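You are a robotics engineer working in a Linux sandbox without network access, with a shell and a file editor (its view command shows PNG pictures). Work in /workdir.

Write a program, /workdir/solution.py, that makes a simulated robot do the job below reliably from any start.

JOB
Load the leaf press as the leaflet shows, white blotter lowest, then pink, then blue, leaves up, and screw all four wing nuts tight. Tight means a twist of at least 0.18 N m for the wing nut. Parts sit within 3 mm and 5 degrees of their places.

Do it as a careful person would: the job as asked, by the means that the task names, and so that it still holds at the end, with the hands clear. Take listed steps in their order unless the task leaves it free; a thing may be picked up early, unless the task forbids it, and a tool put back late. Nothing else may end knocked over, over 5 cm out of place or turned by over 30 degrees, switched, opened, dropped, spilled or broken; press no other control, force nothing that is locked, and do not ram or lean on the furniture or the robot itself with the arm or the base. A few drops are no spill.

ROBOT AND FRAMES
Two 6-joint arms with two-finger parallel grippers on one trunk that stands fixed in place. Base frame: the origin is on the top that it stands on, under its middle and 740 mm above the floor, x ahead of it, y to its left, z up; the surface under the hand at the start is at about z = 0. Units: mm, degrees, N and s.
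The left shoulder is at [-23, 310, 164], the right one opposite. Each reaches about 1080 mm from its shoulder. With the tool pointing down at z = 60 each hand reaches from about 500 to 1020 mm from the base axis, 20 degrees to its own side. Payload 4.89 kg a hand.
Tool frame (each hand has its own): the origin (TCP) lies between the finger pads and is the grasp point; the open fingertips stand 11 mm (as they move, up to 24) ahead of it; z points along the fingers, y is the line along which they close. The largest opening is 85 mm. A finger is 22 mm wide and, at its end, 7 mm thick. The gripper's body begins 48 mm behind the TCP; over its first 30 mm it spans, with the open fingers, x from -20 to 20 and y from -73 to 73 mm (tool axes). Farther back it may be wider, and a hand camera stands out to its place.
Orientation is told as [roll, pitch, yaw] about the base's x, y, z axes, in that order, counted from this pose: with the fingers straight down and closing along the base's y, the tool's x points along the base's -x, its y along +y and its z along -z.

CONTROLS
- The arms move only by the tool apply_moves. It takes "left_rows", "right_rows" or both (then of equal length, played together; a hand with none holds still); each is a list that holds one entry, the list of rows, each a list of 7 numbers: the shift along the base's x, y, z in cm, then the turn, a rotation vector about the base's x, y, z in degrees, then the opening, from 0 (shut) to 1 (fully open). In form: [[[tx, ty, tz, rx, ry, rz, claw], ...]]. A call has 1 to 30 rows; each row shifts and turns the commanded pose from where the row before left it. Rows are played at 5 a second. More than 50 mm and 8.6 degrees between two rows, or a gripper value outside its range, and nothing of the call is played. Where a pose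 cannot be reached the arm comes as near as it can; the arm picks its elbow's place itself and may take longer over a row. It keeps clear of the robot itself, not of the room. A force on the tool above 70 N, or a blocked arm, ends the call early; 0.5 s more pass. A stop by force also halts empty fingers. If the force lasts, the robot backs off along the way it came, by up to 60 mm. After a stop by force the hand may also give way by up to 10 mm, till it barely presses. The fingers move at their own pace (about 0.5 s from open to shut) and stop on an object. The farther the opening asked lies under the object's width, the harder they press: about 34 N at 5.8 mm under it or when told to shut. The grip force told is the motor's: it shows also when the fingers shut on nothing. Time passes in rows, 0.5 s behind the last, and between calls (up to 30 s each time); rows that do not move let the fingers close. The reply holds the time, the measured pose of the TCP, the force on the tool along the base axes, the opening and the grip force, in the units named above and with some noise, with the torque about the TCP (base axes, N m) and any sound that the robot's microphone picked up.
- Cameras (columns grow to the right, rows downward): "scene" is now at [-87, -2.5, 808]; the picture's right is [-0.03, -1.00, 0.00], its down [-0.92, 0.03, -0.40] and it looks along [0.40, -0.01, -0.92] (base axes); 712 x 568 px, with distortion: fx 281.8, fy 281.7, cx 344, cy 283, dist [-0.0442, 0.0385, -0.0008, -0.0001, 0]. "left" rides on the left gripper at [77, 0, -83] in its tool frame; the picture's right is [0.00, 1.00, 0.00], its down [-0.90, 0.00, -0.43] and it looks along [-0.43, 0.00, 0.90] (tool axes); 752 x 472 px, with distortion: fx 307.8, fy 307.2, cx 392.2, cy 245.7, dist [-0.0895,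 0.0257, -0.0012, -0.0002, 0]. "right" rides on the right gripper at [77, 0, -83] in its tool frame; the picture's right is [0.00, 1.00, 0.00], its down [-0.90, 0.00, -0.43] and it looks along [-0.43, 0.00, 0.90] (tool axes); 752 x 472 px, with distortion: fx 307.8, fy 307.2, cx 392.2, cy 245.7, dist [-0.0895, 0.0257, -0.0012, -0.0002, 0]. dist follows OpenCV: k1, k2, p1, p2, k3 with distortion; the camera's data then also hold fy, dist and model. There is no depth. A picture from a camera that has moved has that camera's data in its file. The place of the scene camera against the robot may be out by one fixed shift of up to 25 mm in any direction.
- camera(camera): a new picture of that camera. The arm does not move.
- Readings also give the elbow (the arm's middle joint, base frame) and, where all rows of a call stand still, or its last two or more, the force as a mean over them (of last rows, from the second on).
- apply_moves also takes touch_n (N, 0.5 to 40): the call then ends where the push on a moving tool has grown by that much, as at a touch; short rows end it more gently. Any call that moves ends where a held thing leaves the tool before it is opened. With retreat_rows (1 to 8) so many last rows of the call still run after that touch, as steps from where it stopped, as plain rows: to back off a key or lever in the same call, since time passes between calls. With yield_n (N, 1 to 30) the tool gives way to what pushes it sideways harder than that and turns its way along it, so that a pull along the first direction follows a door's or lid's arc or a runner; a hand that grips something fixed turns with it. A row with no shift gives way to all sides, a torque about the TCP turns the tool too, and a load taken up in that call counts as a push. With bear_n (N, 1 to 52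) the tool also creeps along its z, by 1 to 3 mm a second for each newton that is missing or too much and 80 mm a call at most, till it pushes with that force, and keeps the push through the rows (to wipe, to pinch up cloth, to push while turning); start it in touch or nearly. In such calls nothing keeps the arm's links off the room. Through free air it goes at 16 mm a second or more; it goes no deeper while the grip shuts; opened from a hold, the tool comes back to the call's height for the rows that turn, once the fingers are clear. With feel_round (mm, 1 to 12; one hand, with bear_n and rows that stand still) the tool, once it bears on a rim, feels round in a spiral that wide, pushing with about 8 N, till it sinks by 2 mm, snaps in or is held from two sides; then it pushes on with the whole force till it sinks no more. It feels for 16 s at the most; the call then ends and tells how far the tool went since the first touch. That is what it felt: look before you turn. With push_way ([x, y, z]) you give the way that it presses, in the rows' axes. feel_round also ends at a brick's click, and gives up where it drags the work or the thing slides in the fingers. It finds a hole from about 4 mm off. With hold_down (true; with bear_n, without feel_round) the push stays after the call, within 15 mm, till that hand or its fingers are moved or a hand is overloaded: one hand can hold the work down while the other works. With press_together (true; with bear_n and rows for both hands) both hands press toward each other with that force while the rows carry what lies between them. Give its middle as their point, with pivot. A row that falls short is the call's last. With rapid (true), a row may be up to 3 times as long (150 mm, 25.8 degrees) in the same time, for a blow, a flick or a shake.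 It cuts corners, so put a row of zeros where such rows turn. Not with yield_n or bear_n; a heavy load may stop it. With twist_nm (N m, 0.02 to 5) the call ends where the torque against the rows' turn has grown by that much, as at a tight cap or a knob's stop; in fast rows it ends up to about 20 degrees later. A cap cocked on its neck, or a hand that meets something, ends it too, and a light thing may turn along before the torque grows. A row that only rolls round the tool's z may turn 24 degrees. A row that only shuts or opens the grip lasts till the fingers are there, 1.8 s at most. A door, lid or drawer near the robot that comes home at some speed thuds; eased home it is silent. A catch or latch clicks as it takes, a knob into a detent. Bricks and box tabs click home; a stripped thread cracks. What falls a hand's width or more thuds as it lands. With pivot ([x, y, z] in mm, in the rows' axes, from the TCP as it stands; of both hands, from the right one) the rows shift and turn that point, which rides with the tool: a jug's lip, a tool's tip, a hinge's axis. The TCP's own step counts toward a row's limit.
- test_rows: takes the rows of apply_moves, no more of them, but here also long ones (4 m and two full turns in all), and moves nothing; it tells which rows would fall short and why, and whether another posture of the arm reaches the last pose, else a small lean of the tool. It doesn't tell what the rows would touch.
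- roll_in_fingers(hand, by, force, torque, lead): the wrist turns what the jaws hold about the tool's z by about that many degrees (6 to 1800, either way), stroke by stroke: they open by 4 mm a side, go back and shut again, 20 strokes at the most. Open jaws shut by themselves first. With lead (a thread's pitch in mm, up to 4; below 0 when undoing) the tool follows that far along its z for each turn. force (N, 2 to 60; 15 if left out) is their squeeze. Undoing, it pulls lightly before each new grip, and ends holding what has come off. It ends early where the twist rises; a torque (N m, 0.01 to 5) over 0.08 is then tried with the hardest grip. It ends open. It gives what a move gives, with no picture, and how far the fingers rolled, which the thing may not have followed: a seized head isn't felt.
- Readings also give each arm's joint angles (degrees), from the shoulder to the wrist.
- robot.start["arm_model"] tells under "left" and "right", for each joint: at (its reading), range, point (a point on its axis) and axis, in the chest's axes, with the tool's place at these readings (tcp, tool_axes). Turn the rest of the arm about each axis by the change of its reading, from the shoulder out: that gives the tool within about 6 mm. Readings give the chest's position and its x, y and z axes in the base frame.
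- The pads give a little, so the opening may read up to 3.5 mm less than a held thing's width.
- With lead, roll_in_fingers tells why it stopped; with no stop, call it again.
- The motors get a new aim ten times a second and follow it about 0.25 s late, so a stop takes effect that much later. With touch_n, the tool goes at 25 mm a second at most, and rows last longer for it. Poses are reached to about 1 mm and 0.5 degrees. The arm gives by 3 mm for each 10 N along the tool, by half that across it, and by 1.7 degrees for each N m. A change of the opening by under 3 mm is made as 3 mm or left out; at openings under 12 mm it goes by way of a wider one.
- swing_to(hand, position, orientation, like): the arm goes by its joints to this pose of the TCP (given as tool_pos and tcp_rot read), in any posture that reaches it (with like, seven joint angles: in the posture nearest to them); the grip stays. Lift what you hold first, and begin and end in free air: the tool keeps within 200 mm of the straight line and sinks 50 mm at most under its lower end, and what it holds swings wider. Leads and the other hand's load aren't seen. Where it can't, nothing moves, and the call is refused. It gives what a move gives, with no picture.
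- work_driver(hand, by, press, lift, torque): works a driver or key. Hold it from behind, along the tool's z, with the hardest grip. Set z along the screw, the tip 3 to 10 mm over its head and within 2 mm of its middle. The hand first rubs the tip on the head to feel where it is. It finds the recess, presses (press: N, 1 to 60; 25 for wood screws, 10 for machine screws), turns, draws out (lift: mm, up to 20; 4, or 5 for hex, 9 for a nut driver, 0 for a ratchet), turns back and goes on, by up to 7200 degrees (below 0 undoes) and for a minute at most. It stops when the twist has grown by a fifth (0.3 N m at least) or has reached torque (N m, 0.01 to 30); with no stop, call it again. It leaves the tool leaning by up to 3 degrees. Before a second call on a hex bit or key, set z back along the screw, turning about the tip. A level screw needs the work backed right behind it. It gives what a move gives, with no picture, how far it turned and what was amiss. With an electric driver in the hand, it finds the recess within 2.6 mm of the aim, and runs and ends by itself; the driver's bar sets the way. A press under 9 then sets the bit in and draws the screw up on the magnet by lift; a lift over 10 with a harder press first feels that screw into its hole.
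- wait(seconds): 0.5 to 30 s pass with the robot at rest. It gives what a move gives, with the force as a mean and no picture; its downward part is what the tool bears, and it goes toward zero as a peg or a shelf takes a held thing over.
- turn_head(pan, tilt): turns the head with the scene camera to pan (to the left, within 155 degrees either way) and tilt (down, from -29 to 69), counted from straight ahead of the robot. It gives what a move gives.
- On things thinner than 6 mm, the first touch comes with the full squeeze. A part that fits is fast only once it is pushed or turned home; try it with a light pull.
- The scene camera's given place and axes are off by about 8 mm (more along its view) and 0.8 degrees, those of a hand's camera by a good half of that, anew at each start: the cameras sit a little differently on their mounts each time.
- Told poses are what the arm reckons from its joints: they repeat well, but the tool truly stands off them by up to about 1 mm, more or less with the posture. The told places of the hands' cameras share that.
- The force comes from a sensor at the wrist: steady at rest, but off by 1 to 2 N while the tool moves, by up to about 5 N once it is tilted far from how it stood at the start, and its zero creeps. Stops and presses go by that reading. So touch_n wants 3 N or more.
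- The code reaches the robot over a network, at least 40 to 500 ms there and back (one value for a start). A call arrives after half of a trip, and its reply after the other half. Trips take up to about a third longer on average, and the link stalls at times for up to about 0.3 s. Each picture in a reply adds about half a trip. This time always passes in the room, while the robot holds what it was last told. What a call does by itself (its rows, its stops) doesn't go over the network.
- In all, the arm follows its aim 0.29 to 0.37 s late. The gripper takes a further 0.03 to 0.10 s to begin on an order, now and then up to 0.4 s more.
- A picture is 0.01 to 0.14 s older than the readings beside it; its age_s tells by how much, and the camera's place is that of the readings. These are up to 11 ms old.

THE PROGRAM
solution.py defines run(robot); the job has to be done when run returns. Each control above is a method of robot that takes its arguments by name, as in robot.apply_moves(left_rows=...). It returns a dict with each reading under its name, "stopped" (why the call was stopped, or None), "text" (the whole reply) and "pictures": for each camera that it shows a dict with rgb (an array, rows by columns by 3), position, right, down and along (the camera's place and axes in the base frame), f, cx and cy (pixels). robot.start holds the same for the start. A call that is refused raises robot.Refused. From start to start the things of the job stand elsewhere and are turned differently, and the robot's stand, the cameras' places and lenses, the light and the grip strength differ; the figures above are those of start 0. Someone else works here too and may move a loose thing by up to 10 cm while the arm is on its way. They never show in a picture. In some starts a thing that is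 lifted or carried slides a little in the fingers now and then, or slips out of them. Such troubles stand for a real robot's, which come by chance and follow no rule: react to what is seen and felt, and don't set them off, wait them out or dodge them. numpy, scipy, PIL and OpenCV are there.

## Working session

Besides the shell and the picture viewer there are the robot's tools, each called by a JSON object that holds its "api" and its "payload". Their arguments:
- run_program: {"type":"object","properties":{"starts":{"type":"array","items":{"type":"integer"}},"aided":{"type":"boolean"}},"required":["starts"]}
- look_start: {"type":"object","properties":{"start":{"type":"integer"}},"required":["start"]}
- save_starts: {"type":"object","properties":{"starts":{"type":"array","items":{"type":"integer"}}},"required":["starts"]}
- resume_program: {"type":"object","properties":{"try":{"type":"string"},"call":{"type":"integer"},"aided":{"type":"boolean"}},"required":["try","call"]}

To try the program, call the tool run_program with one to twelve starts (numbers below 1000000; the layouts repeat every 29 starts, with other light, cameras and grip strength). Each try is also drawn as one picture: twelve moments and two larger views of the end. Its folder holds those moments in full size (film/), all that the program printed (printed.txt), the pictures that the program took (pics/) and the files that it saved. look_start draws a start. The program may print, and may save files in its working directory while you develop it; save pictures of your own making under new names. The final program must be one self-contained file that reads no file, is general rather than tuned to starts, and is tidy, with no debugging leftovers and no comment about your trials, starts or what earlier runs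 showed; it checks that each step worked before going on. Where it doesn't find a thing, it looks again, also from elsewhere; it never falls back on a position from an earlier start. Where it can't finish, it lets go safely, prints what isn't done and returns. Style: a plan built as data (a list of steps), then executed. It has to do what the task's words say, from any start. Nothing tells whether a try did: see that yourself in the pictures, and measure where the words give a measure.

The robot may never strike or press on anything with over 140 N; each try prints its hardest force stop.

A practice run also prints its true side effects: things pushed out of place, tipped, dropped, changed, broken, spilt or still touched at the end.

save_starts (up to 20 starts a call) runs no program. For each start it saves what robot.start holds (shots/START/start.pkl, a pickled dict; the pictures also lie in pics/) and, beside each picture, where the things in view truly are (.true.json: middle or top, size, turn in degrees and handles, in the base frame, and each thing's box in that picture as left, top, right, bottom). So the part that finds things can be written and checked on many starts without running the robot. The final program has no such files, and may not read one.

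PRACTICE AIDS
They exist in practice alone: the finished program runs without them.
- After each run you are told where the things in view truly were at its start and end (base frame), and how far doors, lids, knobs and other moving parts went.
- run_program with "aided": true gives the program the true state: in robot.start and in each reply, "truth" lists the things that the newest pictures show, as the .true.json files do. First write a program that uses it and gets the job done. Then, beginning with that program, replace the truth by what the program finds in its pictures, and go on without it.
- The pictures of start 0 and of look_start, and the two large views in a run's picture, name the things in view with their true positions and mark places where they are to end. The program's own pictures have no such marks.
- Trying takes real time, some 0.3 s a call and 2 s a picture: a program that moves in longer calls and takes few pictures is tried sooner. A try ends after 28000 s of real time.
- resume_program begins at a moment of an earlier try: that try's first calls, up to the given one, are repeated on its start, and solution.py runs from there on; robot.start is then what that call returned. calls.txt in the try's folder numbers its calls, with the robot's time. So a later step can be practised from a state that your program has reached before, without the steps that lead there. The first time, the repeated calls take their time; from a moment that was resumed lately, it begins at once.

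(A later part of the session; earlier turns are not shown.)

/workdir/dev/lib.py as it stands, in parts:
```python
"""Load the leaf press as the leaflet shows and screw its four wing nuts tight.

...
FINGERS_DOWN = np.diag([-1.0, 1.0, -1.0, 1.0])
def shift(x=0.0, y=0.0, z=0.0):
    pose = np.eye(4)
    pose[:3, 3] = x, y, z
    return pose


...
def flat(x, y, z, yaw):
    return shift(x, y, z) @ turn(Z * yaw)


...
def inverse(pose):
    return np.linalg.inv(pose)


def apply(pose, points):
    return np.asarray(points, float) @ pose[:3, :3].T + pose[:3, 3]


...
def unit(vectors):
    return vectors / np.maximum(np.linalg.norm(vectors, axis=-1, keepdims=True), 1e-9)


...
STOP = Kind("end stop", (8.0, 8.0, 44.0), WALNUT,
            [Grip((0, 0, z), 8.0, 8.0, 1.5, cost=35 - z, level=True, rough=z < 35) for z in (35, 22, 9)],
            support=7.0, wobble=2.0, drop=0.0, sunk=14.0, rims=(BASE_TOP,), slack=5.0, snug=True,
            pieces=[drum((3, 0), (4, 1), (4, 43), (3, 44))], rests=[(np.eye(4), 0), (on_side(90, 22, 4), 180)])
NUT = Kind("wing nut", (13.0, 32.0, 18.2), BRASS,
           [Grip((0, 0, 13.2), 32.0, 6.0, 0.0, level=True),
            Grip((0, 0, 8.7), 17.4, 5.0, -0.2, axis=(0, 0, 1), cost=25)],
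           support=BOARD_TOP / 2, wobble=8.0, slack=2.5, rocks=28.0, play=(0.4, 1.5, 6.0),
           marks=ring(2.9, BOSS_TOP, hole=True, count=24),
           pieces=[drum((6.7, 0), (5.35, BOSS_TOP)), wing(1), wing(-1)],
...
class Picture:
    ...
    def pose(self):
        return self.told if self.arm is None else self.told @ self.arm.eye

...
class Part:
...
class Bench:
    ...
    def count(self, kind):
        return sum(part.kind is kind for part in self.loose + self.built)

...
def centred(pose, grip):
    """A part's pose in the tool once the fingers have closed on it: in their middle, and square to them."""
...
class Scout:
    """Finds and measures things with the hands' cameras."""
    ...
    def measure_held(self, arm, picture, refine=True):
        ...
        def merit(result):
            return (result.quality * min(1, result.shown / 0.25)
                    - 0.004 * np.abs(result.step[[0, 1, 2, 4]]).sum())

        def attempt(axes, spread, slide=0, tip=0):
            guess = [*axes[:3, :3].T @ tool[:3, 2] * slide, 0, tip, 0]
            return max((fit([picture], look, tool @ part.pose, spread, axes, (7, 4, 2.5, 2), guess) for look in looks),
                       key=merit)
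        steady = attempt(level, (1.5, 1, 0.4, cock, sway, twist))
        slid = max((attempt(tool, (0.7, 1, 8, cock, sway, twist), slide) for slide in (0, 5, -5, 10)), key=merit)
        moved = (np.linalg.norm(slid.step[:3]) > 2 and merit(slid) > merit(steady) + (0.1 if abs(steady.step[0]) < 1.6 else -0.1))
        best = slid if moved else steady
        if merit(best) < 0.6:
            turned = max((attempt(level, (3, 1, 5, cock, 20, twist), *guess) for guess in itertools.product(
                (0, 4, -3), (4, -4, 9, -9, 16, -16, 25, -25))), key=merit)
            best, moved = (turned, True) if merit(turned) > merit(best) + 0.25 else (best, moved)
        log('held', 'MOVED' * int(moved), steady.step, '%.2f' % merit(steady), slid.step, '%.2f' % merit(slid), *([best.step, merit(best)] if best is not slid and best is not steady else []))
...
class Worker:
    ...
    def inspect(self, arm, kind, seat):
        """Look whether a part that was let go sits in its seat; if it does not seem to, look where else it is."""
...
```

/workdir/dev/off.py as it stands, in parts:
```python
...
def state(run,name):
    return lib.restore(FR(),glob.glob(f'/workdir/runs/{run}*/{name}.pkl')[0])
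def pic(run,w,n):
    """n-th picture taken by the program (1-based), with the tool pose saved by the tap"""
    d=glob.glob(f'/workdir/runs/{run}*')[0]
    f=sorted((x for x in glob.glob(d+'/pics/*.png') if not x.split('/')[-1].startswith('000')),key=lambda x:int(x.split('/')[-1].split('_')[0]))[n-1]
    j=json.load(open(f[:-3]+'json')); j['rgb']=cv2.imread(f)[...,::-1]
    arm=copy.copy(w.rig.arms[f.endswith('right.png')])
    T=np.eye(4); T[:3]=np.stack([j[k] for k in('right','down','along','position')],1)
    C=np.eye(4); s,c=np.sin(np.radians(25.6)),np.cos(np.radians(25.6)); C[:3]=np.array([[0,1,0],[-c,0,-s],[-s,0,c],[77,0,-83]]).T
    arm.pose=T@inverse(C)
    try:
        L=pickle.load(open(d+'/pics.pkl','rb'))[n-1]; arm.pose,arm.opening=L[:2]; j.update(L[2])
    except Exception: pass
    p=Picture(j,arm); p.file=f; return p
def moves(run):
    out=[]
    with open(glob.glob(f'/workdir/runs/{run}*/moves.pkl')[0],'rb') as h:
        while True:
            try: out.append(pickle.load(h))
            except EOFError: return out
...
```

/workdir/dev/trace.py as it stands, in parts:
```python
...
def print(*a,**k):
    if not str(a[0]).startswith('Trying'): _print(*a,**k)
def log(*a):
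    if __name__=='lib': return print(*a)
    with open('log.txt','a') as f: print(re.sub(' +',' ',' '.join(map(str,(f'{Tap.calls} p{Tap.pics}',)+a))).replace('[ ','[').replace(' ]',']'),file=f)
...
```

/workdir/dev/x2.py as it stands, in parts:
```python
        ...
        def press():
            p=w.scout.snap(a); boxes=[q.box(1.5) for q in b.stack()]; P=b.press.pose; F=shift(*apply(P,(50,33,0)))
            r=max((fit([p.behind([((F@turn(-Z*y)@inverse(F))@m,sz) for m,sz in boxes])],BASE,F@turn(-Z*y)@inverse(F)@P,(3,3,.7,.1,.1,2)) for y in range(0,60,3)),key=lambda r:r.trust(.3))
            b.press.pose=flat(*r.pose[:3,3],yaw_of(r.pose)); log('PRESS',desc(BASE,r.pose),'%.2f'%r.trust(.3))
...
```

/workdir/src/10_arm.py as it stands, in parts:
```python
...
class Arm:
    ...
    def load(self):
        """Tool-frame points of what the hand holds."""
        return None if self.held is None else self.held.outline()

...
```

View /workdir/runs/063_start51/film.png

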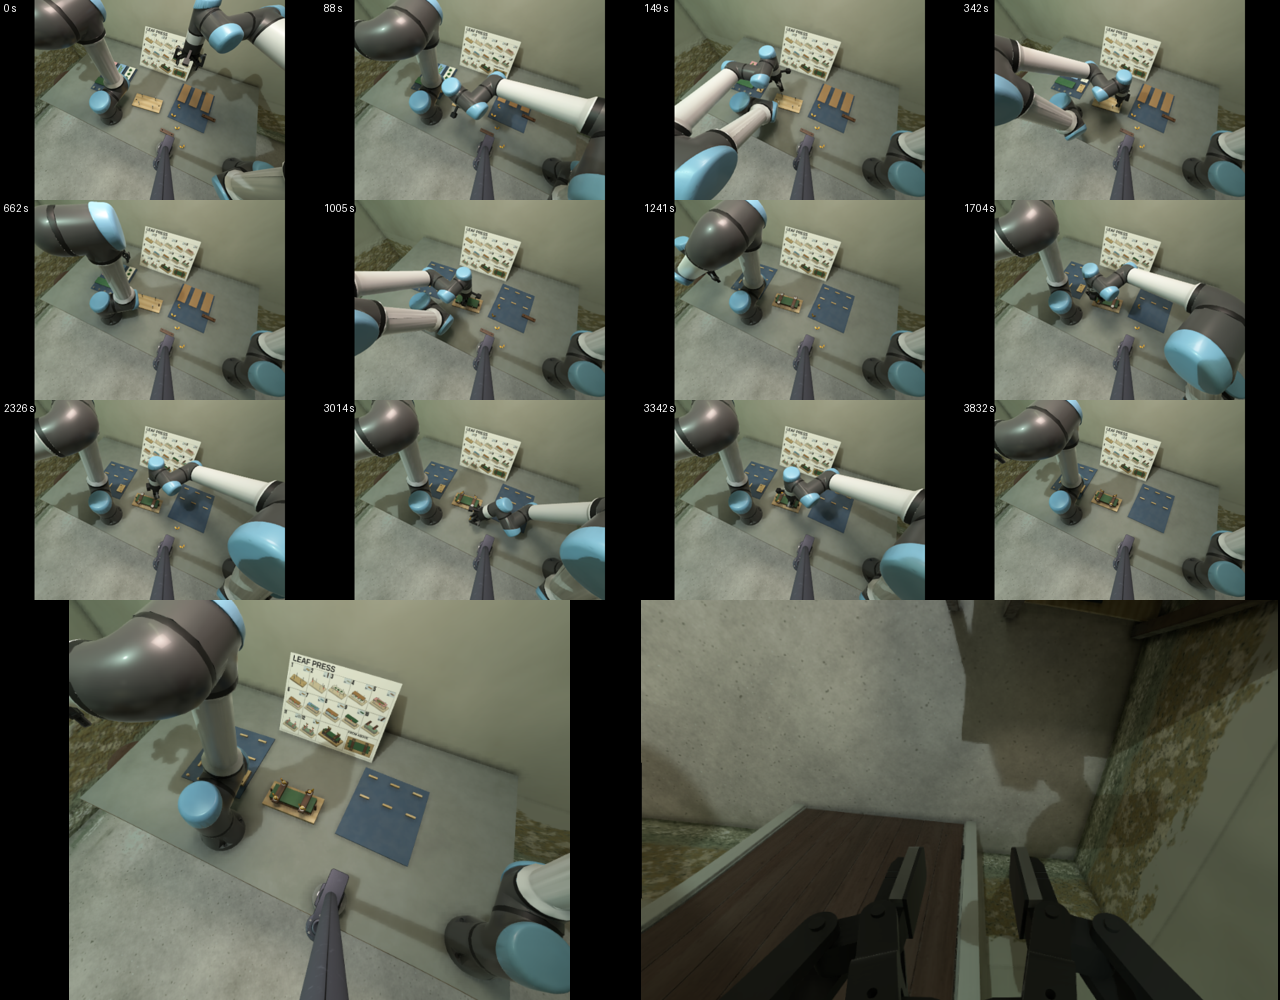

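```bash
cd /workdir && grep " eye \| felt " runs/063_start51/log.txt; awk '($1>=125 && $1<=205) || ($1>=1055 && $1<=1125)' runs/063_start51/log.txt | grep -v "refit\|stopped" | cut -c1-150 | head -120
```

```text
64 p16 felt 13.802173954139796 [-0.2 0. 0.8] 12.0
65 p16 eye right [2.7 -3. -3.7] [-0. 0. -0.2] [244.3 232.8 6.8] yaw 97.1 tilt 0.1
91 p22 felt 13.704891512407777 [-0.5 -0.1 0.3] 12.5
92 p22 eye left [-2.9 1.6 6.1] [-0.5 -0.2 0.1] [243.5 233.3 6.7] yaw 97.1 tilt 0.0
127 p28 seen 1 [289.9 484.6 28.] yaw -1.9 tilt 0.6 q 0.97 s 1.00 c 0.75
130 p29 seen 2 [289.9 484.6 27.8] yaw -3.1 tilt 0.4 q 0.97 s 1.00 c 0.74
135 p29 weak 8.0 10.3
136 p29 gripped 8.0 10.8 [-0.2 -0.9 -0.3] [-0.5 0.2 -0.] False
141 p30 press [243.6 233.6 6.6] yaw 97.0 tilt 0.0 q 0.98 s 0.57 c 0.93
141 p30 held [-0.2 -0.2 -0.1 -0.2 -1.8 -0.] 0.81 [-0. -0.2 1.1 0.2 0.2 0.] 0.79
144 p31 held [0.3 0.2 -0. -0.3 -0.1 -0.] 0.88 [-0.2 0.1 -0.2 0.2 -0.2 0.1] 0.85
144 p31 press [243.8 233.5 6.6] yaw 97.0 tilt 0.0 q 0.92 s 0.57 c 0.90
145 p31 lined [-0.3 0.3 0.2] [-0.1 -0.6 0.1]
147 p31 touch [0. 0.2 2.6] [-0.4 -0.4 1.1]
148 p31 touch [0.1 -0.1 2.5] [-0.1 -0.6 1.2]
149 p31 touch [0. -0.1 2.4] [-0.3 -0.2 0.9]
149 p31 sunk 9.9 drop 0.0
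153 p32 press [243.6 233.5 6.2] yaw 97.0 tilt 0.0 q 0.99 s 0.58 c 0.99
153 p32 held MOVED [0.3 0.5 0.1 0.2 1.4 -0.] 0.49 [-0.1 1.1 2.8 -0. -0.9 -0.] 0.72
156 p33 held MOVED [-0.2 0.1 -0. 0. 0.2 0.] 0.55 [-0. -0.5 -3.1 -0.3 0.4 -0.1] 0.69
156 p33 press [243.6 233.5 6.2] yaw 97.0 tilt 0.0 q 0.99 s 0.58 c 0.88
159 p33 lined [-0.4 -0.1 0.] [-0.1 -0.2 -0.3]
161 p33 touch [0.2 -0.2 3.2] [0.4 0.4 0.3]
162 p33 touch [0.1 -0.1 3.2] [0.5 0.3 0.3]
163 p33 touch [0. -0.1 3.1] [0.5 0.2 0.3]
163 p33 sunk 10.6 drop 0.0
167 p34 press [243.6 233.5 6.3] yaw 97.0 tilt 0.0 q 1.00 s 0.58 c 0.99
167 p34 held MOVED [0. -0.1 0. 0. 1.1 0.] 0.63 [0. -0.3 -4. 0. 0.4 0.] 0.75
170 p35 held MOVED [-0.3 -0.7 -0. -0. -0.1 -0.] 0.56 [0. -0.5 3.3 0.3 0.9 0.1] 0.91
170 p35 press [243.7 233.5 6.3] yaw 97.0 tilt 0.0 q 0.86 s 0.58 c 0.90
171 p35 lined [-0. 0.1 0.2] [-0.1 -0.1 0.1]
173 p35 touch [0.3 -0.1 3.9] [-0.5 -0.2 -0.1]
174 p35 touch [0. -0.1 3.8] [0. -0.5 -0.1]
175 p35 touch [0.1 -0.1 3.8] [0. -0.5 0.1]
175 p35 sunk 11.3 drop 0.0
179 p36 press [243.8 233.7 6.7] yaw 97.0 tilt 0.0 q 0.99 s 0.57 c 0.93
179 p36 held [0.1 0.3 -0. -0.1 -1.3 -0.] 0.79 [-0.2 0.3 0.2 0.1 -1.3 0.] 0.79
182 p37 held [0.3 -0.1 -0. -0.2 -0.6 -0.] 0.80 [-0.2 -0.1 -0.1 0.2 -0.6 0.1] 0.80
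182 p37 press [243.8 233.5 6.5] yaw 97.0 tilt 0.0 q 0.97 s 0.58 c 0.88
184 p37 lined [0.1 -0.2 0.3] [-0.5 0.2 0.2]
186 p37 touch [-0.3 0. 3.5] [-0.2 -0.2 0.7]
187 p37 touch [0. -0.2 3.4] [-0.3 -0.6 0.8]
188 p37 touch [0.1 -0.1 3.4] [-0.3 0.1 0.8]
188 p37 sunk 10.9 drop 0.0
192 p38 press [244. 233.5 6.1] yaw 97.0 tilt 0.0 q 0.99 s 0.58 c 0.99
192 p38 held [0.1 0.3 0. -0.2 0.6 0.] 0.69 [0. -0. 5.3 0. -0.1 0.] 0.67
195 p39 held [-0.1 -0. -0. -0.2 0.2 0.] 0.69 [-0. -0. 0.2 0.2 0.2 0.] 0.74
195 p39 press [243.9 233.5 6.3] yaw 97.0 tilt 0.0 q 0.95 s 0.58 c 0.90
197 p39 lined [0.3 -0. 0.2] [-0. 0.1 0.2]
199 p39 touch [0.2 -0.3 3.4] [0.2 0. 0.5]
200 p39 touch [0. -0.1 3.4] [0.1 0.1 0.4]
201 p39 touch [0.1 0. 3.4] [0. -0.1 0.5]
201 p39 sunk 10.9 drop 0.0
205 p40 press [243.8 233.6 6.7] yaw 97.0 tilt 0.0 q 0.98 s 0.58 c 0.90
205 p40 held [0.1 -0.3 0. 0. 0.3 0.] 0.88 [-0. -0.3 -0.1 -0. 0.2 -0.] 0.88
1056 p191 move [370. 129. 9.1] yaw 60.0 tilt 0.0 right 0 False 0 0
1061 p192 seen 1 [369.5 127.7 9.3] yaw 69.1 tilt 1.8 q 0.99 s 1.00 c 0.89
1064 p193 seen 2 [369.4 127.6 9.] yaw 69.4 tilt 0.9 q 0.96 s 1.00 c 0.89
1067 p193 gripped 32.0 20.9 [0.2 -0.2 0.5] [0.4 -0.1 -0.2] False
1071 p194 press [245.2 234.9 6.8] yaw 96.3 tilt 0.0 q 1.00 s 0.35 c 0.95
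1071 p194 held [-0.5 -0.2 0.4 -0. -0.3 -0.3] 0.97 [1.2 -0.2 -1.3 0. -0.9 0.2] 0.97
1074 p195 held [-0.1 -0.5 0.4 0. -0.2 0.1] 0.99 [0.9 -0.5 -1.7 -0. -0.9 -0.] 0.95
1074 p195 press [245.4 234.8 6.6] yaw 96.3 tilt 0.0 q 0.97 s 0.41 c 0.96
1076 p195 lined [0.1 -0.2 0.5] [0.5 -0.1 0.1]
1078 p195 touch [-0.2 0.1 3.6] [-0.1 -0.9 0.5]
1078 p195 sunk 5.1 drop 0.0
1082 p196 press [245.5 235. 6.5] yaw 96.3 tilt 0.0 q 1.00 s 0.33 c 0.96
1082 p196 held [-0.4 0.2 0.3 -0. -0.2 0.] 0.96 [0.9 0.3 -1. 0. -0.6 -0.1] 0.95
1085 p197 held [-0.1 0.5 0.3 0. -0.3 0.1] 0.98 [0.7 0.6 -1.2 -0. -0.6 0.] 0.97
1085 p197 press [245.3 234.9 7.] yaw 96.3 tilt 0.0 q 0.99 s 0.39 c 0.96
1087 p197 lined [0.3 -1.1 0.1] [-0.8 -0.4 -0.2]
1089 p197 touch [0.2 0. 3.5] [-0.7 -0.6 -0.1]
1089 p197 sunk 5.0 drop 0.0
1093 p198 press [245.3 234.8 7.] yaw 96.3 tilt 0.0 q 0.98 s 0.34 c 0.96
1093 p198 held [-0.4 -0.5 0.3 -0. -0.1 -0.2] 0.96 [0.8 -0.5 -0.8 0. -0.3 0.2] 0.96
1096 p199 held [-0.1 0.1 0.3 -0. 0. 0.] 0.96 [0.6 0.2 -1. 0. -0.4 0.] 0.95
1096 p199 press [245.4 234.8 7.] yaw 96.3 tilt 0.0 q 0.98 s 0.40 c 0.96
1097 p199 lined [-0.1 -0.3 0.] [-0.5 1.2 0.1]
1099 p199 touch [0.1 -0.3 5.3] [0.6 -0.1 1.1]
1099 p199 sunk 6.8 drop 0.0
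1103 p200 press [245.6 234.8 6.6] yaw 96.3 tilt 0.0 q 1.00 s 0.34 c 0.95
1103 p200 held [-0.3 -0.2 0.2 -0. -0.3 -0.] 0.96 [0.5 -0.2 -0.5 0. -0.4 -0.1] 0.97
1106 p201 held [0.1 0.1 0.2 0. -0.1 -0.1] 0.98 [0.2 0.1 -0.7 -0. -0.3 0.] 0.98
1106 p201 press [245.6 234.9 6.7] yaw 96.3 tilt 0.0 q 0.96 s 0.39 c 0.95
1107 p201 lined [0.1 -0. 0.2] [-0.1 0.6 -0.5]
1109 p201 touch [0.1 -0.2 6.2] [0.7 -0.2 0.4]
1109 p201 sunk 7.7 drop 0.0
1113 p202 press [245.6 235. 6.9] yaw 96.3 tilt 0.0 q 1.00 s 0.33 c 0.96
1113 p202 held [-0.1 -0. 0.1 -0. -0. 0.1] 0.95 [0.4 -0. -0.5 0. -0.2 -0.1] 0.96
1116 p203 held [-0.2 0.2 0.1 0. 0. -0.] 0.95 [0.3 0.2 -0.2 -0. -0. 0.] 0.95
1116 p203 press [245.5 234.9 6.9] yaw 96.3 tilt 0.0 q 1.00 s 0.39 c 0.96
1117 p203 lined [0.1 0.1 0.] [-0.2 -0.8 0.2]
1119 p203 touch [0.1 0.1 6.1] [0.4 -0.3 1.2]
1119 p203 sunk 7.6 drop 0.0
1123 p204 press [245.3 235.1 6.8] yaw 96.3 tilt 0.0 q 1.00 s 0.34 c 0.96
1123 p204 held [0.4 0.1 0.1 -0. -0.1 0.3] 0.99 [-0.1 0.1 -0.5 0. -0.3 -0.3] 0.99
```

```bash
cd /workdir && awk '($1>=95 && $1<=124) || ($1>=205 && $1<=400)' runs/063_start51/log.txt | grep -v "refit\|stopped\|touch\|press \[" | cut -c1-150 | head -90; cd runs/063_start51; python3 - <<'EOF'
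import cv2,glob,numpy as np
fs=sorted((x for x in glob.glob('pics/*.png') if not x.split('/')[-1].startswith('000')),key=lambda x:int(x.split('/')[-1].split('_')[0]))
ims=[cv2.resize(cv2.imread(fs[n-1])[130:380,290:490],None,fx=2,fy=2,interpolation=cv2.INTER_CUBIC) for n in (25,26,30,31,33,37,45,57)]
cv2.imwrite('/tmp/m.png',np.vstack([np.hstack(ims[i:i+4]) for i in (0,4)]))
EOF
```

```text
99 p23 seen 1 [247.2 458.7 28.] yaw -0.9 tilt 0.7 q 1.00 s 1.00 c 0.95
102 p24 seen 2 [247.8 458.2 28.1] yaw -1.3 tilt 1.1 q 0.88 s 1.00 c 0.91
105 p24 weak 8.0 9.6
106 p24 gripped 8.0 10.1 [-0.5 -0.4 0.1] [-0.1 0.4 0.] False
110 p25 held [1.1 -0.3 -0.1 0.1 -1. -0.] 0.99 [-0.7 -0.4 -0.3 -0.1 -1.4 0.1] 0.99
113 p26 held [0.3 -1. -0. 0.1 0.1 -0.] 0.77 [-0.2 -1. -0.1 -0.1 0. 0.2] 0.77
115 p26 lined [0. 0.2 -0.3] [0.3 0.7 0.]
118 p26 sunk -0.8 drop 0.0
122 p27 placed [86.9 -0.1 23.5] yaw -150.0 tilt 0.3 q 0.97 s 1.00 c 0.95
123 p27 270s saved s4
123 p27 STEP 4 place: end stop at (-86.0, 0.0), 3 mm up
123 p27 move [290.1 484.8 29.] yaw -0.6 tilt 0.1 left 0 False 0 0
205 p40 held [0.1 -0.3 0. 0. 0.3 0.] 0.88 [-0. -0.3 -0.1 -0. 0.2 -0.] 0.88
208 p41 held [0. -0.3 -0. -0.2 -0.1 -0.] 0.79 [-0. -0.3 -0. 0.2 -0.1 0.] 0.79
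209 p41 lined [-0. 0.1 0.6] [-0.4 0.4 0.1]
213 p41 sunk 10.5 drop 0.0
217 p42 held [0.4 0.2 -0. 0.1 -0.8 0.] 0.72 [-0.2 0.2 -0.2 -0. -0.7 -0.] 0.72
220 p43 held [-0.2 -0.5 -0. -0.2 0.4 -0.] 0.85 [0. -0.5 0.3 0.2 0.5 0.1] 0.85
220 p43 lined [0.2 -0.2 0.1] [0.1 -0. 0.]
224 p43 sunk 10.8 drop 0.0
228 p44 held [0.3 -0.1 -0. 0. -0.2 0.] 0.95 [-0.1 -0.1 -0.2 -0. -0.3 -0.] 0.95
231 p45 held [-0. -0.4 0. -0.1 0.4 -0.] 0.77 [-0.2 -0.5 9.6 -0. -0.8 0.] 0.84
232 p45 lined [0.2 -0.4 -0.4] [-0.4 0.4 0.]
236 p45 sunk 10.7 drop 0.0
240 p46 held [-0.3 -0.1 -0. -0. 0.8 0.] 0.88 [0.1 -0.1 0.3 0.1 0.8 0.] 0.87
243 p47 held [0.5 0.1 0. -0.2 0.1 -0.] 0.87 [0.1 -0.1 6.5 -0. 0.2 -0.] 0.91
245 p47 lined [0.2 0.2 0.3] [-0.3 0.6 -0.1]
249 p47 sunk 10.8 drop 0.0
253 p48 held [0.4 0.1 0. -0. 0.7 0.] 0.75 [0.1 0.1 -0.5 0.1 0.8 0.] 0.75
256 p49 held [-0.5 0. -0. -0.2 0.2 0.] 0.87 [0. 0.1 0.6 0.2 0.4 0.] 0.87
258 p49 lined [-0.4 0. -0.3] [0.1 -0.2 -0.]
262 p49 sunk 10.3 drop 0.0
266 p50 held [-0.5 -0.1 -0. -0. 0.1 0.] 0.85 [-0.2 -0.1 8. -0. -0.8 0.] 0.84
269 p51 held [-0.1 -0.3 0. -0.1 0.6 -0.] 0.82 [-0.2 -0.3 9.7 -0. -0.7 -0.] 0.87
270 p51 lined [0.4 0.5 -0.2] [-0.1 -0.6 -0.1]
274 p51 sunk 10.8 drop 0.0
278 p52 held [0.4 -0. 0. 0.1 0.9 0.] 0.67 [0.2 -0.1 -0.5 -0. 1.2 -0.] 0.72
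281 p53 held [0. 0.3 -0. -0.1 -0.1 -0.] 0.65 [-0.1 0.3 0.1 0.1 -0. 0.] 0.65
285 p53 lined [-0. -0.2 0.1] [0.1 0.6 -0.1]
289 p53 sunk 10.1 drop 0.0
293 p54 held [0.4 0.4 -0. 0.1 -0.8 0.] 0.81 [-0.2 0.4 -0.3 -0.1 -0.9 -0.] 0.81
296 p55 held [-0.1 0.1 -0. 0.3 -0.5 0.] 0.77 [0.1 -0.6 9.9 0.1 0.6 0.] 0.73
297 p55 lined [0.4 -0. -0.] [0.5 -0.2 -0.1]
301 p55 sunk 10.3 drop 0.0
305 p56 held [0.2 -0.1 -0. 0.1 -1. 0.] 0.76 [0. -0. 10.6 0. 1. 0.1] 0.79
308 p57 held MOVED [-0.1 0.2 0. 0.1 0.5 0.] 0.59 [0.2 0.7 8.3 -0.1 0.2 -0.] 0.69 [0.8 0.1 1.2 0.1 -5.1 0.] 0.8601795804497138
311 p57 lined [-0.3 0.1 0.2] [-0.1 -0.1 -0.]
315 p57 sunk 11.2 drop 0.0
316 p57 TROUBLE the end stop does not go in
321 p58 held [0.4 -0.7 0.1 0.2 1.2 0.2] 0.81 [0.1 -0.7 -0.7 -0.2 0.9 -0.2] 0.81
331 p59 move [340.2 375. 22.1] yaw 0.0 tilt 0.0 left 0 False 0 0
335 p60 seen 1 [338.7 375. 22.] yaw 0.1 tilt 0.7 q 0.29 s 1.00 c 0.10
335 p60 TROUBLE the end stop is not where it was
341 p62 candidate end stop 1.0 [328.5 376.1 4.] yaw 3.4 tilt 89.8
344 p63 move [328.5 376.1 4.] yaw 3.4 tilt 89.8 left 40 False 0 0
348 p64 seen 1 [328.4 376.4 4.5] yaw 7.8 tilt 88.6 q 0.95 s 1.00 c 0.97
351 p65 seen 2 [328.4 376.4 4.2] yaw 45.9 tilt 89.6 q 0.95 s 1.00 c 0.98
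354 p65 weak 8.0 9.1
355 p65 gripped 8.0 8.4 [-0.5 0.2 1.8] [0.1 -0.1 -0.2] False
359 p66 held [0.7 0.2 -0.2 -0.1 -0.3 -0.] 0.99 [-0.3 0.2 0.7 0. -0.3 -0.3] 0.99
362 p67 held [0.3 -0.3 0. -0.1 -0. -0.] 1.00 [-0.2 -0.2 0.2 0. -0.1 -0.3] 1.00
362 p67 lined [-0. 0. 0.] [-0.2 -0. -0.3]
365 p67 sunk -0.4 drop 0.0
369 p68 placed [-85.3 -1.6 24.4] yaw -60.0 tilt 0.1 q 1.00 s 1.00 c 0.81
370 p68 656s saved s5
370 p68 STEP 5 place: white blotter at (0.0, 0.0), 14 mm up
370 p68 move [408.8 488.5 16.1] yaw 2.7 tilt 0.7 left 0 False 0 0
374 p69 seen 1 [408.1 488.6 15.8] yaw 2.9 tilt 0.4 q 1.00 s 0.73 c 0.96
377 p70 seen 2 [408.4 488.6 15.8] yaw 2.8 tilt 0.3 q 1.00 s 1.00 c 0.50
379 p70 weak 58.0 4.8
380 p70 gripped 58.0 20.7 [-0.4 -0.1 1.1] [-0.5 0.1 -0.4] False
384 p71 held [0.6 0.3 0.4 0.1 -0.1 0.] 0.94 [-0.6 0.3 -0.5 -0.1 -0.1 -0.] 0.94
387 p72 held [-0.1 -0.3 0.1 0.1 -0. 0.] 0.98 [0.1 -0.3 -0.1 -0.1 -0. -0.] 0.98
387 p72 lined [-0.5 0.4 0.3] [-0. -0.2 -0.2]
390 p73 held [0.1 0. 0.3 0.1 -0. 0.] 1.00 [-0.1 0. -0.3 -0.1 -0.1 -0.] 1.00
393 p74 held [-0. -0.3 0.1 0.1 -0. 0.] 0.97 [0. -0.3 -0.1 -0.1 -0. -0.] 0.97
394 p74 sunk 0.2 drop 6.2
398 p75 placed [-0.2 -0.6 15.8] yaw -0.2 tilt 0.0 q 1.00 s 1.00 c 0.79
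399 p75 703s saved s6
399 p75 STEP 6 place: drying card at (0.0, 0.0), 17 mm up
399 p75 move [432. 14.7 16.7] yaw -1.7 tilt 0.4 left 0 False 0 0
```

View /tmp/m.png

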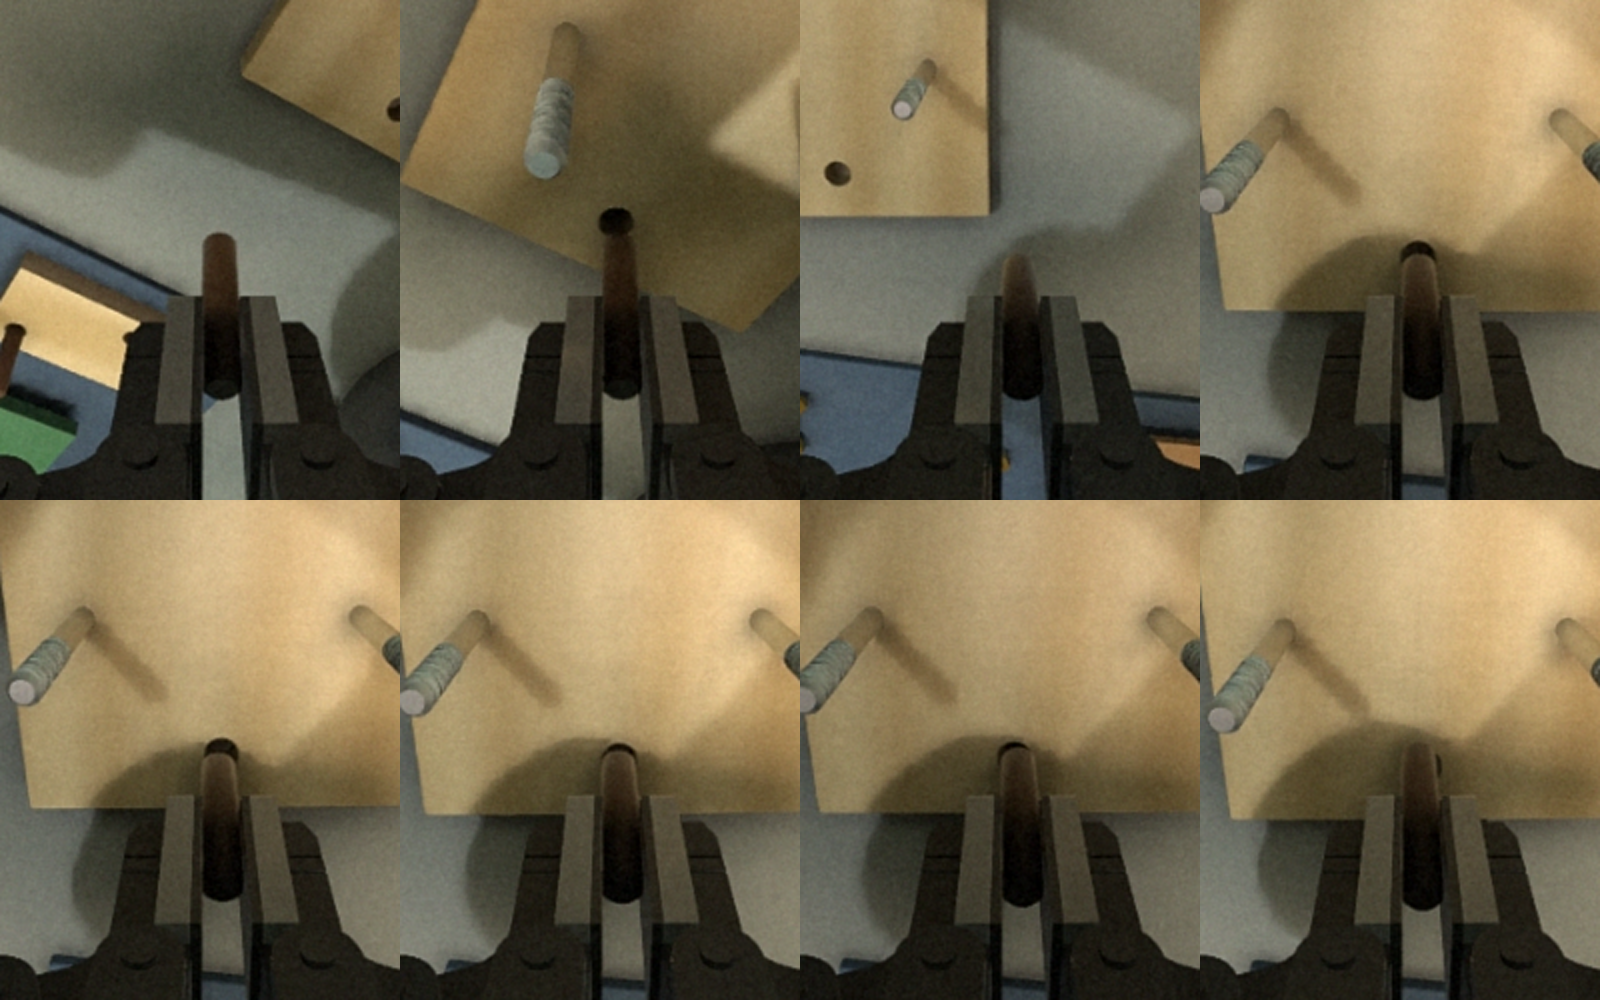

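```bash
cd /workdir && cat dev/wset.py /tmp/a5.py; sed -n 1,40p dev/viz.py
```

```text
"""dataset of held-washer pictures"""
from off import *
import re
def nums(s): return [float(x) for x in re.findall(r'-?\d+\.?\d*(?:e-?\d+)?',s)]
def tool(out,n):
    T=shift(*out[n+'_tool_pos'])@FINGERS_DOWN
    T[:3,:3]=Rotation.from_euler('xyz',out[n+'_tcp_rot'],degrees=True).as_matrix()@T[:3,:3]; return T
G=[]
for run in '042_start0 042_start2 043_start31 044_start6 044_start7 055_start8 055_start9 056_start11 058_start13 058_start39 059_start30 059_start41'.split():
    try: w=state(run,'s14')
    except Exception as e:
        try: w=state(run,'end')
        except Exception: print(run,'no state'); continue
    D={m[0]:m for m in moves(run)}
    step=None; g=None; press=w.bench.press.pose
    for line in open(f'runs/{run}/log.txt'):
        t=line.split(); 
        if not t[0].isdigit(): continue
        c,p=int(t[0]),int(t[1][1:])
        if t[2]=='STEP': step=line; g=None
        if not step or 'place: washer' not in step: continue
        if t[2]=='move': arm=[x for x in t if x in('left','right')][0]; lean=int(t[t.index(arm)+1]); grounded=t[t.index(arm)+2]=='True'
        if t[2]=='seen': seen=nums(line.split('seen')[1])[1:4]
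        if t[2]=='press' and float(t[-5])>.7: v=nums(line.split('press')[1]); press=flat(v[0],v[1],v[2]-7,v[3])
        if t[2]=='gripped' and float(t[4])>6:
            T=tool(D[max(k for k in D if k<=c)][3],arm)
            g=dict(run=run,arm=arm,lean=lean,grounded=grounded,width=float(t[3]),squeeze=float(t[4]),pose=centred(inverse(T)@shift(*seen)@shift(z=-1),WASHER.grips[0]),pics=[],events=[],stud=nums(step.split(' at ')[1])[:2]); G.append(g)
        if g is None: continue
        if t[2]=='held':
            P=pic(run,w,p); c0=P.project(apply(P.tool,[(0,0,19)]))[0].astype(int)
            P.rgb=np.uint8(P.rgb); g['pics'].append((p,P)); g['events'].append(('pic',len(g['pics'])-1))
        if t[2]=='sunk':
            T=tool(D[max(k for k in D if k<=c)][3],arm)
            g['events'].append(('sunk',float(t[3]),float(t[5]),inverse(press@shift(*g['stud']))@T))
        if t[2]=='TROUBLE': g=None
G=[g for g in G if g['pics']]
pickle.dump(G,open('/tmp/wset.pkl','wb'))
for g in G: print(g['run'],g['arm'],g['lean'],g['grounded'],g['squeeze'],len(g['pics']),[e[1] for e in g['events'] if e[0]=='sunk'][:6])
from off import *
lib.log=lambda *a: None
G=pickle.load(open('/tmp/wset.pkl','rb'))
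sc=Scout(None,None)
class A: pass
for i,g in enumerate(G):
    a=A(); a.held=Part(WASHER,g['pose'].copy()); s=''; k=0
    for e in g['events'][:14]:
        if e[0]=='pic':
            P=g['pics'][e[1]][1]; P.rgb=np.float32(P.rgb)
            if sc.measure_held(a,P,refine=k==0): s+=' M'
            k+=1
        else:
            k=0; T=e[3]; q=apply(T,a.held.pose[:3,3]); x=unit(T[:3,0]*(1,1,0)); b=unit(T[:3,1]*(1,1,0))
            s+=' %s(%.1f %.1f z%.1f t%.0f)'%('OK' if e[1]<3 else '',q@x,q@b,q[2],tilt_of(T@a.held.pose))
            h=68-q[2]
            if e[1]>3 and abs(h)<7:
                ray=a.held.pose[:3,3]-CAMERA_PLACE; a.held.pose=shift(*ray*(h-np.clip(h,-.3,CHAMFER))/(T[2,:3]@ray))@a.held.pose
    print(i,g['lean'],s[:200])
import sys,pickle,time,json; sys.path.insert(0,'/workdir/dev')
from lib import *
import lib; lib.log=lambda *a: None
np.set_printoptions(suppress=True,precision=2,linewidth=170)
def tile(pic,kind,f,out=300,pad=10,text=''):
    uv=pic.project(apply(f.pose,kind.points())); c=(uv.min(0)+uv.max(0))/2; h=(uv.max(0)-uv.min(0)).max()/2+pad; s=out/2/h
    M=np.float32([[s,0,out/2-s*c[0]],[0,s,out/2-s*c[1]]]); im=cv2.warpAffine(np.uint8(255*(pic.rgb[...,::-1]/255)**.7),M,(out,out),flags=cv2.INTER_CUBIC)
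    P,_,_=expected_edges(pic,kind,f.pose)
    for q in pic.project(apply(f.pose,P)): cv2.circle(im,tuple(np.int32((q-c)*s*4+out*2)),4,(0,0,255),-1,shift=2)
    for sg in f.sightings:
        if sg.picture is pic:
            for q in sg.pixels: cv2.circle(im,tuple(np.int32((q-c)*s*4+out*2)),3,(0,255,0),-1,shift=2)
    cv2.putText(im,f'{text} q{f.quality:.2f} s{f.shown:.2f} c{f.colour:.2f}',(2,12),0,.42,(0,255,255),1)
    return im
def sheet_of(tiles,n=6,name='view/a.png'):
    tiles=list(tiles); tiles+=[tiles[0]*0]*(-len(tiles)%n)
    cv2.imwrite('/workdir/'+name,np.vstack([np.hstack(tiles[i:i+n]) for i in range(0,len(tiles),n)]))
def desc(kind,P): return f'{(P@kind.middle)[:3,3].round(1)} yaw {yaw_of(P):.1f} tilt {tilt_of(P):.1f}'
def survey_pics(s):
    f,truth=pickle.load(open('/workdir/dev/truth.pkl','rb'))[s]
    D=pickle.load(open('/workdir/'+f,'rb')); st=pickle.load(open(f'/workdir/shots/{s}/start.pkl','rb'))
    A={n:Arm(n,st) for n in('left','right')}; P=[]
    for tag,h,rd,p,_ in D:
        if h=='scene': continue
        p=dict(p); p['rgb']=cv2.imdecode(p['rgb'],1); A[h].read(rd); P.append(Picture(p,A[h]))
    return P,A,truth,st
```

```bash
cd /workdir && cat > dev/hset.py <<'EOF'
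"""dataset of held stop / nut pictures (upright grasps that were inserted)"""
from off import *
import re
def nums(s): return [float(x) for x in re.findall(r'-?\d+\.?\d*(?:e-?\d+)?',s)]
def tool(out,n):
    T=shift(*out[n+'_tool_pos'])@FINGERS_DOWN
    T[:3,:3]=Rotation.from_euler('xyz',out[n+'_tcp_rot'],degrees=True).as_matrix()@T[:3,:3]; return T
name,kind={'stop':('end stop',STOP),'nut':('wing nut',NUT)}[sys.argv[1]]
G=[]
for d in sorted(glob.glob('runs/0[4-9]*')):
    run=d[5:]
    if not os.path.exists(d+'/pics.pkl') or not os.path.exists(d+'/s3.pkl') or not os.path.exists(d+'/moves.pkl'): continue
    w=state(run,'s3'); D={m[0]:m for m in moves(run)}
    step=None; g=None; press=w.bench.press.pose
    for line in open(d+'/log.txt'):
        t=line.split()
        if not t[0].isdigit(): continue
        c,p=int(t[0]),int(t[1][1:])
        if t[2]=='STEP': step=line; g=None
        if not step or name not in step or 'tighten' in step: continue
        if t[2]=='move': arm=[x for x in t if x in('left','right')][0]; lean=int(t[t.index(arm)+1]); g=None
        if t[2]=='seen': seen=nums(line.split('seen')[1])[1:6]
        if t[2]=='press' and float(t[-5])>.7: v=nums(line.split('press')[1]); press=flat(v[0],v[1],v[2]-7,v[3])
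        if t[2]=='gripped' and float(t[4])>6 and seen[4]<10:
            T=tool(D[max(k for k in D if k<=c)][3],arm)
            g=dict(run=run,arm=arm,lean=lean,width=float(t[3]),squeeze=float(t[4]),pose=centred(inverse(T)@flat(*seen[:4])@inverse(kind.middle),kind.grips[0]),pics=[],events=[],stud=nums(step.split(' at ')[1])[:2]); G.append(g)
        if g is None: continue
        if t[2]=='held' and len(g['pics'])<12:
            P=pic(run,w,p); P.rgb=np.uint8(P.rgb); g['pics'].append((p,P)); g['events'].append(('pic',len(g['pics'])-1))
        if t[2]=='sunk' and len(g['pics'])<12:
            T=tool(D[max(k for k in D if k<=c)][3],arm)
            g['events'].append(('sunk',float(t[3]),float(t[5]),inverse(press@shift(*g['stud']))@T))
        if t[2]=='TROUBLE': g=None
G=[g for g in G if any(e[0]=='sunk' for e in g['events'])]
pickle.dump(G,open(f'/tmp/{sys.argv[1]}set.pkl','wb'))
for i,g in enumerate(G): print(i,g['run'],g['arm'],g['lean'],g['squeeze'],len(g['pics']),[e[1] for e in g['events'] if e[0]=='sunk'][:6])
EOF
sed -i 's/^import re$/import re,os/' dev/hset.py; dev/py dev/hset.py stop > /tmp/stop.txt & dev/py dev/hset.py nut > /tmp/nut.txt; wait; cat /tmp/stop.txt /tmp/nut.txt
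```

```text
0 042_start0 left 0 27.5 2 [-0.1]
1 042_start0 left 0 27.8 4 [9.3, 1.5]
2 042_start2 left 0 29.2 2 [0.9]
3 042_start2 left 0 29.6 2 [0.3]
4 043_start31 left 0 21.9 2 [-0.2]
5 043_start31 left 0 33.4 4 [9.4, 1.3]
6 043_start34 left 0 27.2 2 [-0.4]
7 043_start34 left 0 26.1 4 [9.6, 0.7]
8 044_start6 left 0 22.2 4 [14.1, 0.1]
9 044_start7 left -10 19.7 2 [-0.8]
10 055_start8 left 0 25.3 4 [8.8, 1.0]
11 055_start9 left 0 18.1 2 [9.3]
12 056_start10 left 0 10.0 2 [10.6]
13 056_start10 left 0 9.0 2 [-0.9]
14 056_start11 left 0 22.5 2 [-0.2]
15 056_start11 left 0 22.2 2 [-0.1]
16 058_start13 left -10 36.4 12 [9.5, 10.7, 11.6, 10.7, 10.7]
17 058_start13 left 10 36.2 2 [-0.3]
18 058_start13 left -10 37.1 2 [-0.1]
19 058_start39 left 0 9.4 2 [-0.9]
20 058_start39 left 0 9.7 2 [-0.4]
21 059_start30 left -18 32.8 2 [0.3]
22 059_start30 left -10 33.4 2 [0.5]
23 059_start41 left 0 22.7 2 [0.7]
24 062_start49 left -10 22.3 2 [-0.5]
25 062_start49 left -10 22.4 2 [-0.8]
26 062_start54 left -10 24.0 2 [0.2]
27 062_start54 left 0 23.9 2 [-3.5]
28 063_start38 left 0 7.7 2 [-0.4]
29 063_start38 left 0 10.0 2 [-0.7]
30 063_start51 left -10 10.1 2 [-0.8]
31 063_start51 left 0 10.8 12 [9.9, 10.6, 11.3, 10.9, 10.9]
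0 042_start0 left 0 23.0 3 [0.8]
1 042_start0 left 0 19.4 3 [1.6]
2 042_start0 left 0 19.6 3 [1.1]
3 042_start0 right 0 19.9 3 [0.8]
4 043_start31 left 0 18.4 3 [0.9]
5 043_start31 left 0 17.9 3 [0.6]
6 043_start31 left 0 18.3 3 [1.3]
7 043_start31 right 0 18.7 3 [1.0]
8 058_start13 left 0 25.0 5 [4.3, 0.9]
9 058_start13 left 0 25.2 3 [0.8]
10 058_start13 left 0 27.6 3 [0.8]
11 058_start13 left 0 29.0 3 [-0.0]
12 058_start39 right 0 19.4 5 [5.0, 1.3]
13 058_start39 left 0 18.6 3 [1.3]
14 058_start39 right 10 19.2 3 [1.3]
15 058_start39 left 0 18.6 3 [0.3]
16 059_start30 left 0 18.5 3 [0.1]
17 059_start30 right 0 18.5 3 [1.0]
18 059_start30 left 0 19.2 3 [1.1]
19 060_start1 left 0 21.2 3 [0.3]
20 060_start1 left 0 21.4 3 [0.7]
21 060_start1 left 0 21.9 5 [4.9, 1.3]
22 060_start1 left 0 24.8 3 [0.6]
23 060_start17 left 0 18.4 3 [1.1]
24 060_start17 left -10 19.0 3 [0.3]
25 060_start17 left 0 19.0 3 [0.9]
26 062_start49 left 0 17.9 3 [0.4]
27 062_start49 left 0 16.3 3 [0.9]
28 062_start49 right 0 17.9 3 [1.0]
29 062_start49 right -10 17.4 3 [0.5]
30 062_start54 left 0 17.1 3 [0.7]
31 062_start54 right 0 19.5 3 [0.3]
32 062_start54 right 0 19.5 3 [-0.1]
33 062_start54 right 0 16.8 3 [0.6]
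34 063_start38 right 0 20.5 3 [1.3]
35 063_start38 right 0 20.9 3 [0.4]
36 063_start38 right 0 21.1 3 [0.5]
37 063_start38 left -10 20.8 3 [1.5]
38 063_start51 right 0 21.7 3 [0.7]
39 063_start51 right 0 20.9 12 [5.1, 5.0, 6.8, 7.7, 7.6]
40 063_start51 right 0 20.7 12 [4.3, 6.1, 5.9, 7.0, 7.8]
41 063_start51 right 0 21.1 3 [0.5]
42 063_start51 left 0 21.1 3 [0.7]
43 063_start51 right 0 20.9 12 [5.0, 6.1, 6.9, 7.6, 7.8]
44 063_start51 right 0 20.6 3 [0.7]
```

```bash
cd /workdir && cat > /tmp/b5.py <<'EOF'
from off import *
import inspect,textwrap
lib.log=lambda *a: None
what=sys.argv[1]; kind={'stop':STOP,'nut':NUT}[what]; rim=kind.rims[0]
G=pickle.load(open(f'/tmp/{what}set.pkl','rb'))
sc=Scout(None,None)
src=textwrap.dedent(inspect.getsource(Scout.measure_held))
def variant(*pairs):
    s=src
    for a,b in pairs: assert a in s,a; s=s.replace(a,b)
    d={}; exec(s,lib.__dict__,d); return d['measure_held']
V={'none':lambda *a,**k:False,'cur':variant(),'z.1':variant(('(1.5, 1, 0.4,','(1.5, 1, 0.1,'))}
class A: pass
S={k:[] for k in V}
for i,g in enumerate(G):
  line=''
  for name,f in V.items():
    a=A(); a.held=Part(kind,g['pose'].copy()); s=''; k=0
    for e in g['events'][:9]:
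        if e[0]=='pic':
            P=g['pics'][e[1]][1]; P.rgb=np.float32(P.rgb)
            if k<2 and f(sc,a,P,refine=k==0 or kind is NUT): s+=' M'
            k+=1
        else:
            k=0; T=e[3]; q=apply(T,a.held.pose[:3,3]); x=unit(T[:3,0]*(1,1,0)); b=unit(T[:3,1]*(1,1,0))
            s+=' %s(%.1f %.1f z%.1f)'%('OK' if e[1]<3 else '',q@x,q@b,q[2])
            if e[1]<3: S[name].append((q@x,q@b)); break
    line+=' | '+s
  if 'M' in line or line.count('(')>len(V): print(i,g['lean'],line[:260])
for k,v in S.items(): print(k,np.mean(v,0),np.std(v,0),np.abs(v).max(0))
EOF
dev/py /tmp/b5.py nut
```

```text
8 0  |  (0.1 -0.1 z66.9) OK(-0.1 -0.8 z63.2) |  (0.2 -0.5 z67.3) OK(0.6 -1.1 z63.8) |  (-0.0 -0.6 z66.9) OK(0.3 -1.2 z63.3)
12 0  |  (-0.9 -0.1 z67.8) OK(-0.8 -0.2 z63.7) |  (-0.2 -0.3 z68.1) OK(0.3 -0.1 z64.3) |  (-0.4 -0.3 z67.8) OK(-0.1 -0.1 z63.8)
21 0  |  (-1.6 -0.8 z67.3) OK(-1.5 -0.3 z63.1) |  (-0.2 -0.3 z67.9) OK(-0.1 0.3 z64.3) |  (-0.6 -0.3 z67.3) OK(-0.7 0.2 z63.2)
39 0  |  (-0.8 0.4 z67.2) (-0.1 -0.5 z66.5) (-0.9 -0.6 z67.6) |  (-0.2 -0.3 z68.1) (0.9 -0.4 z68.1) (0.5 -0.9 z69.8) |  (-0.7 -0.3 z67.3) (-0.0 -0.4 z66.6) (-0.7 -1.0 z67.8)
40 0  |  (-0.8 0.5 z66.7) (-1.5 0.1 z67.8) (-0.7 -0.1 z66.9) |  (-0.0 -0.1 z67.5) (-0.2 -0.7 z69.2) (1.0 -0.9 z68.9) |  (-0.4 -0.1 z66.8) (-0.9 -0.6 z67.9) (-0.1 -0.9 z67.1)
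43 0  |  (-1.0 0.2 z67.3) (-1.0 0.4 z67.7) (-1.5 -0.8 z67.9) |  (-0.2 -0.3 z68.1) (0.2 -0.1 z69.2) (0.3 -0.9 z69.9) |  (-0.6 -0.3 z67.4) (-0.7 -0.1 z67.8) (-0.8 -1.0 z68.1)
none [-0.4 -0.4] [0.5 0.6] [1.5 1.5]
cur [ 0.2 -0.1] [0.3 0.4] [0.9 1.1]
z.1 [-0.2 -0.2] [0.3 0.4] [1.  1.2]
```

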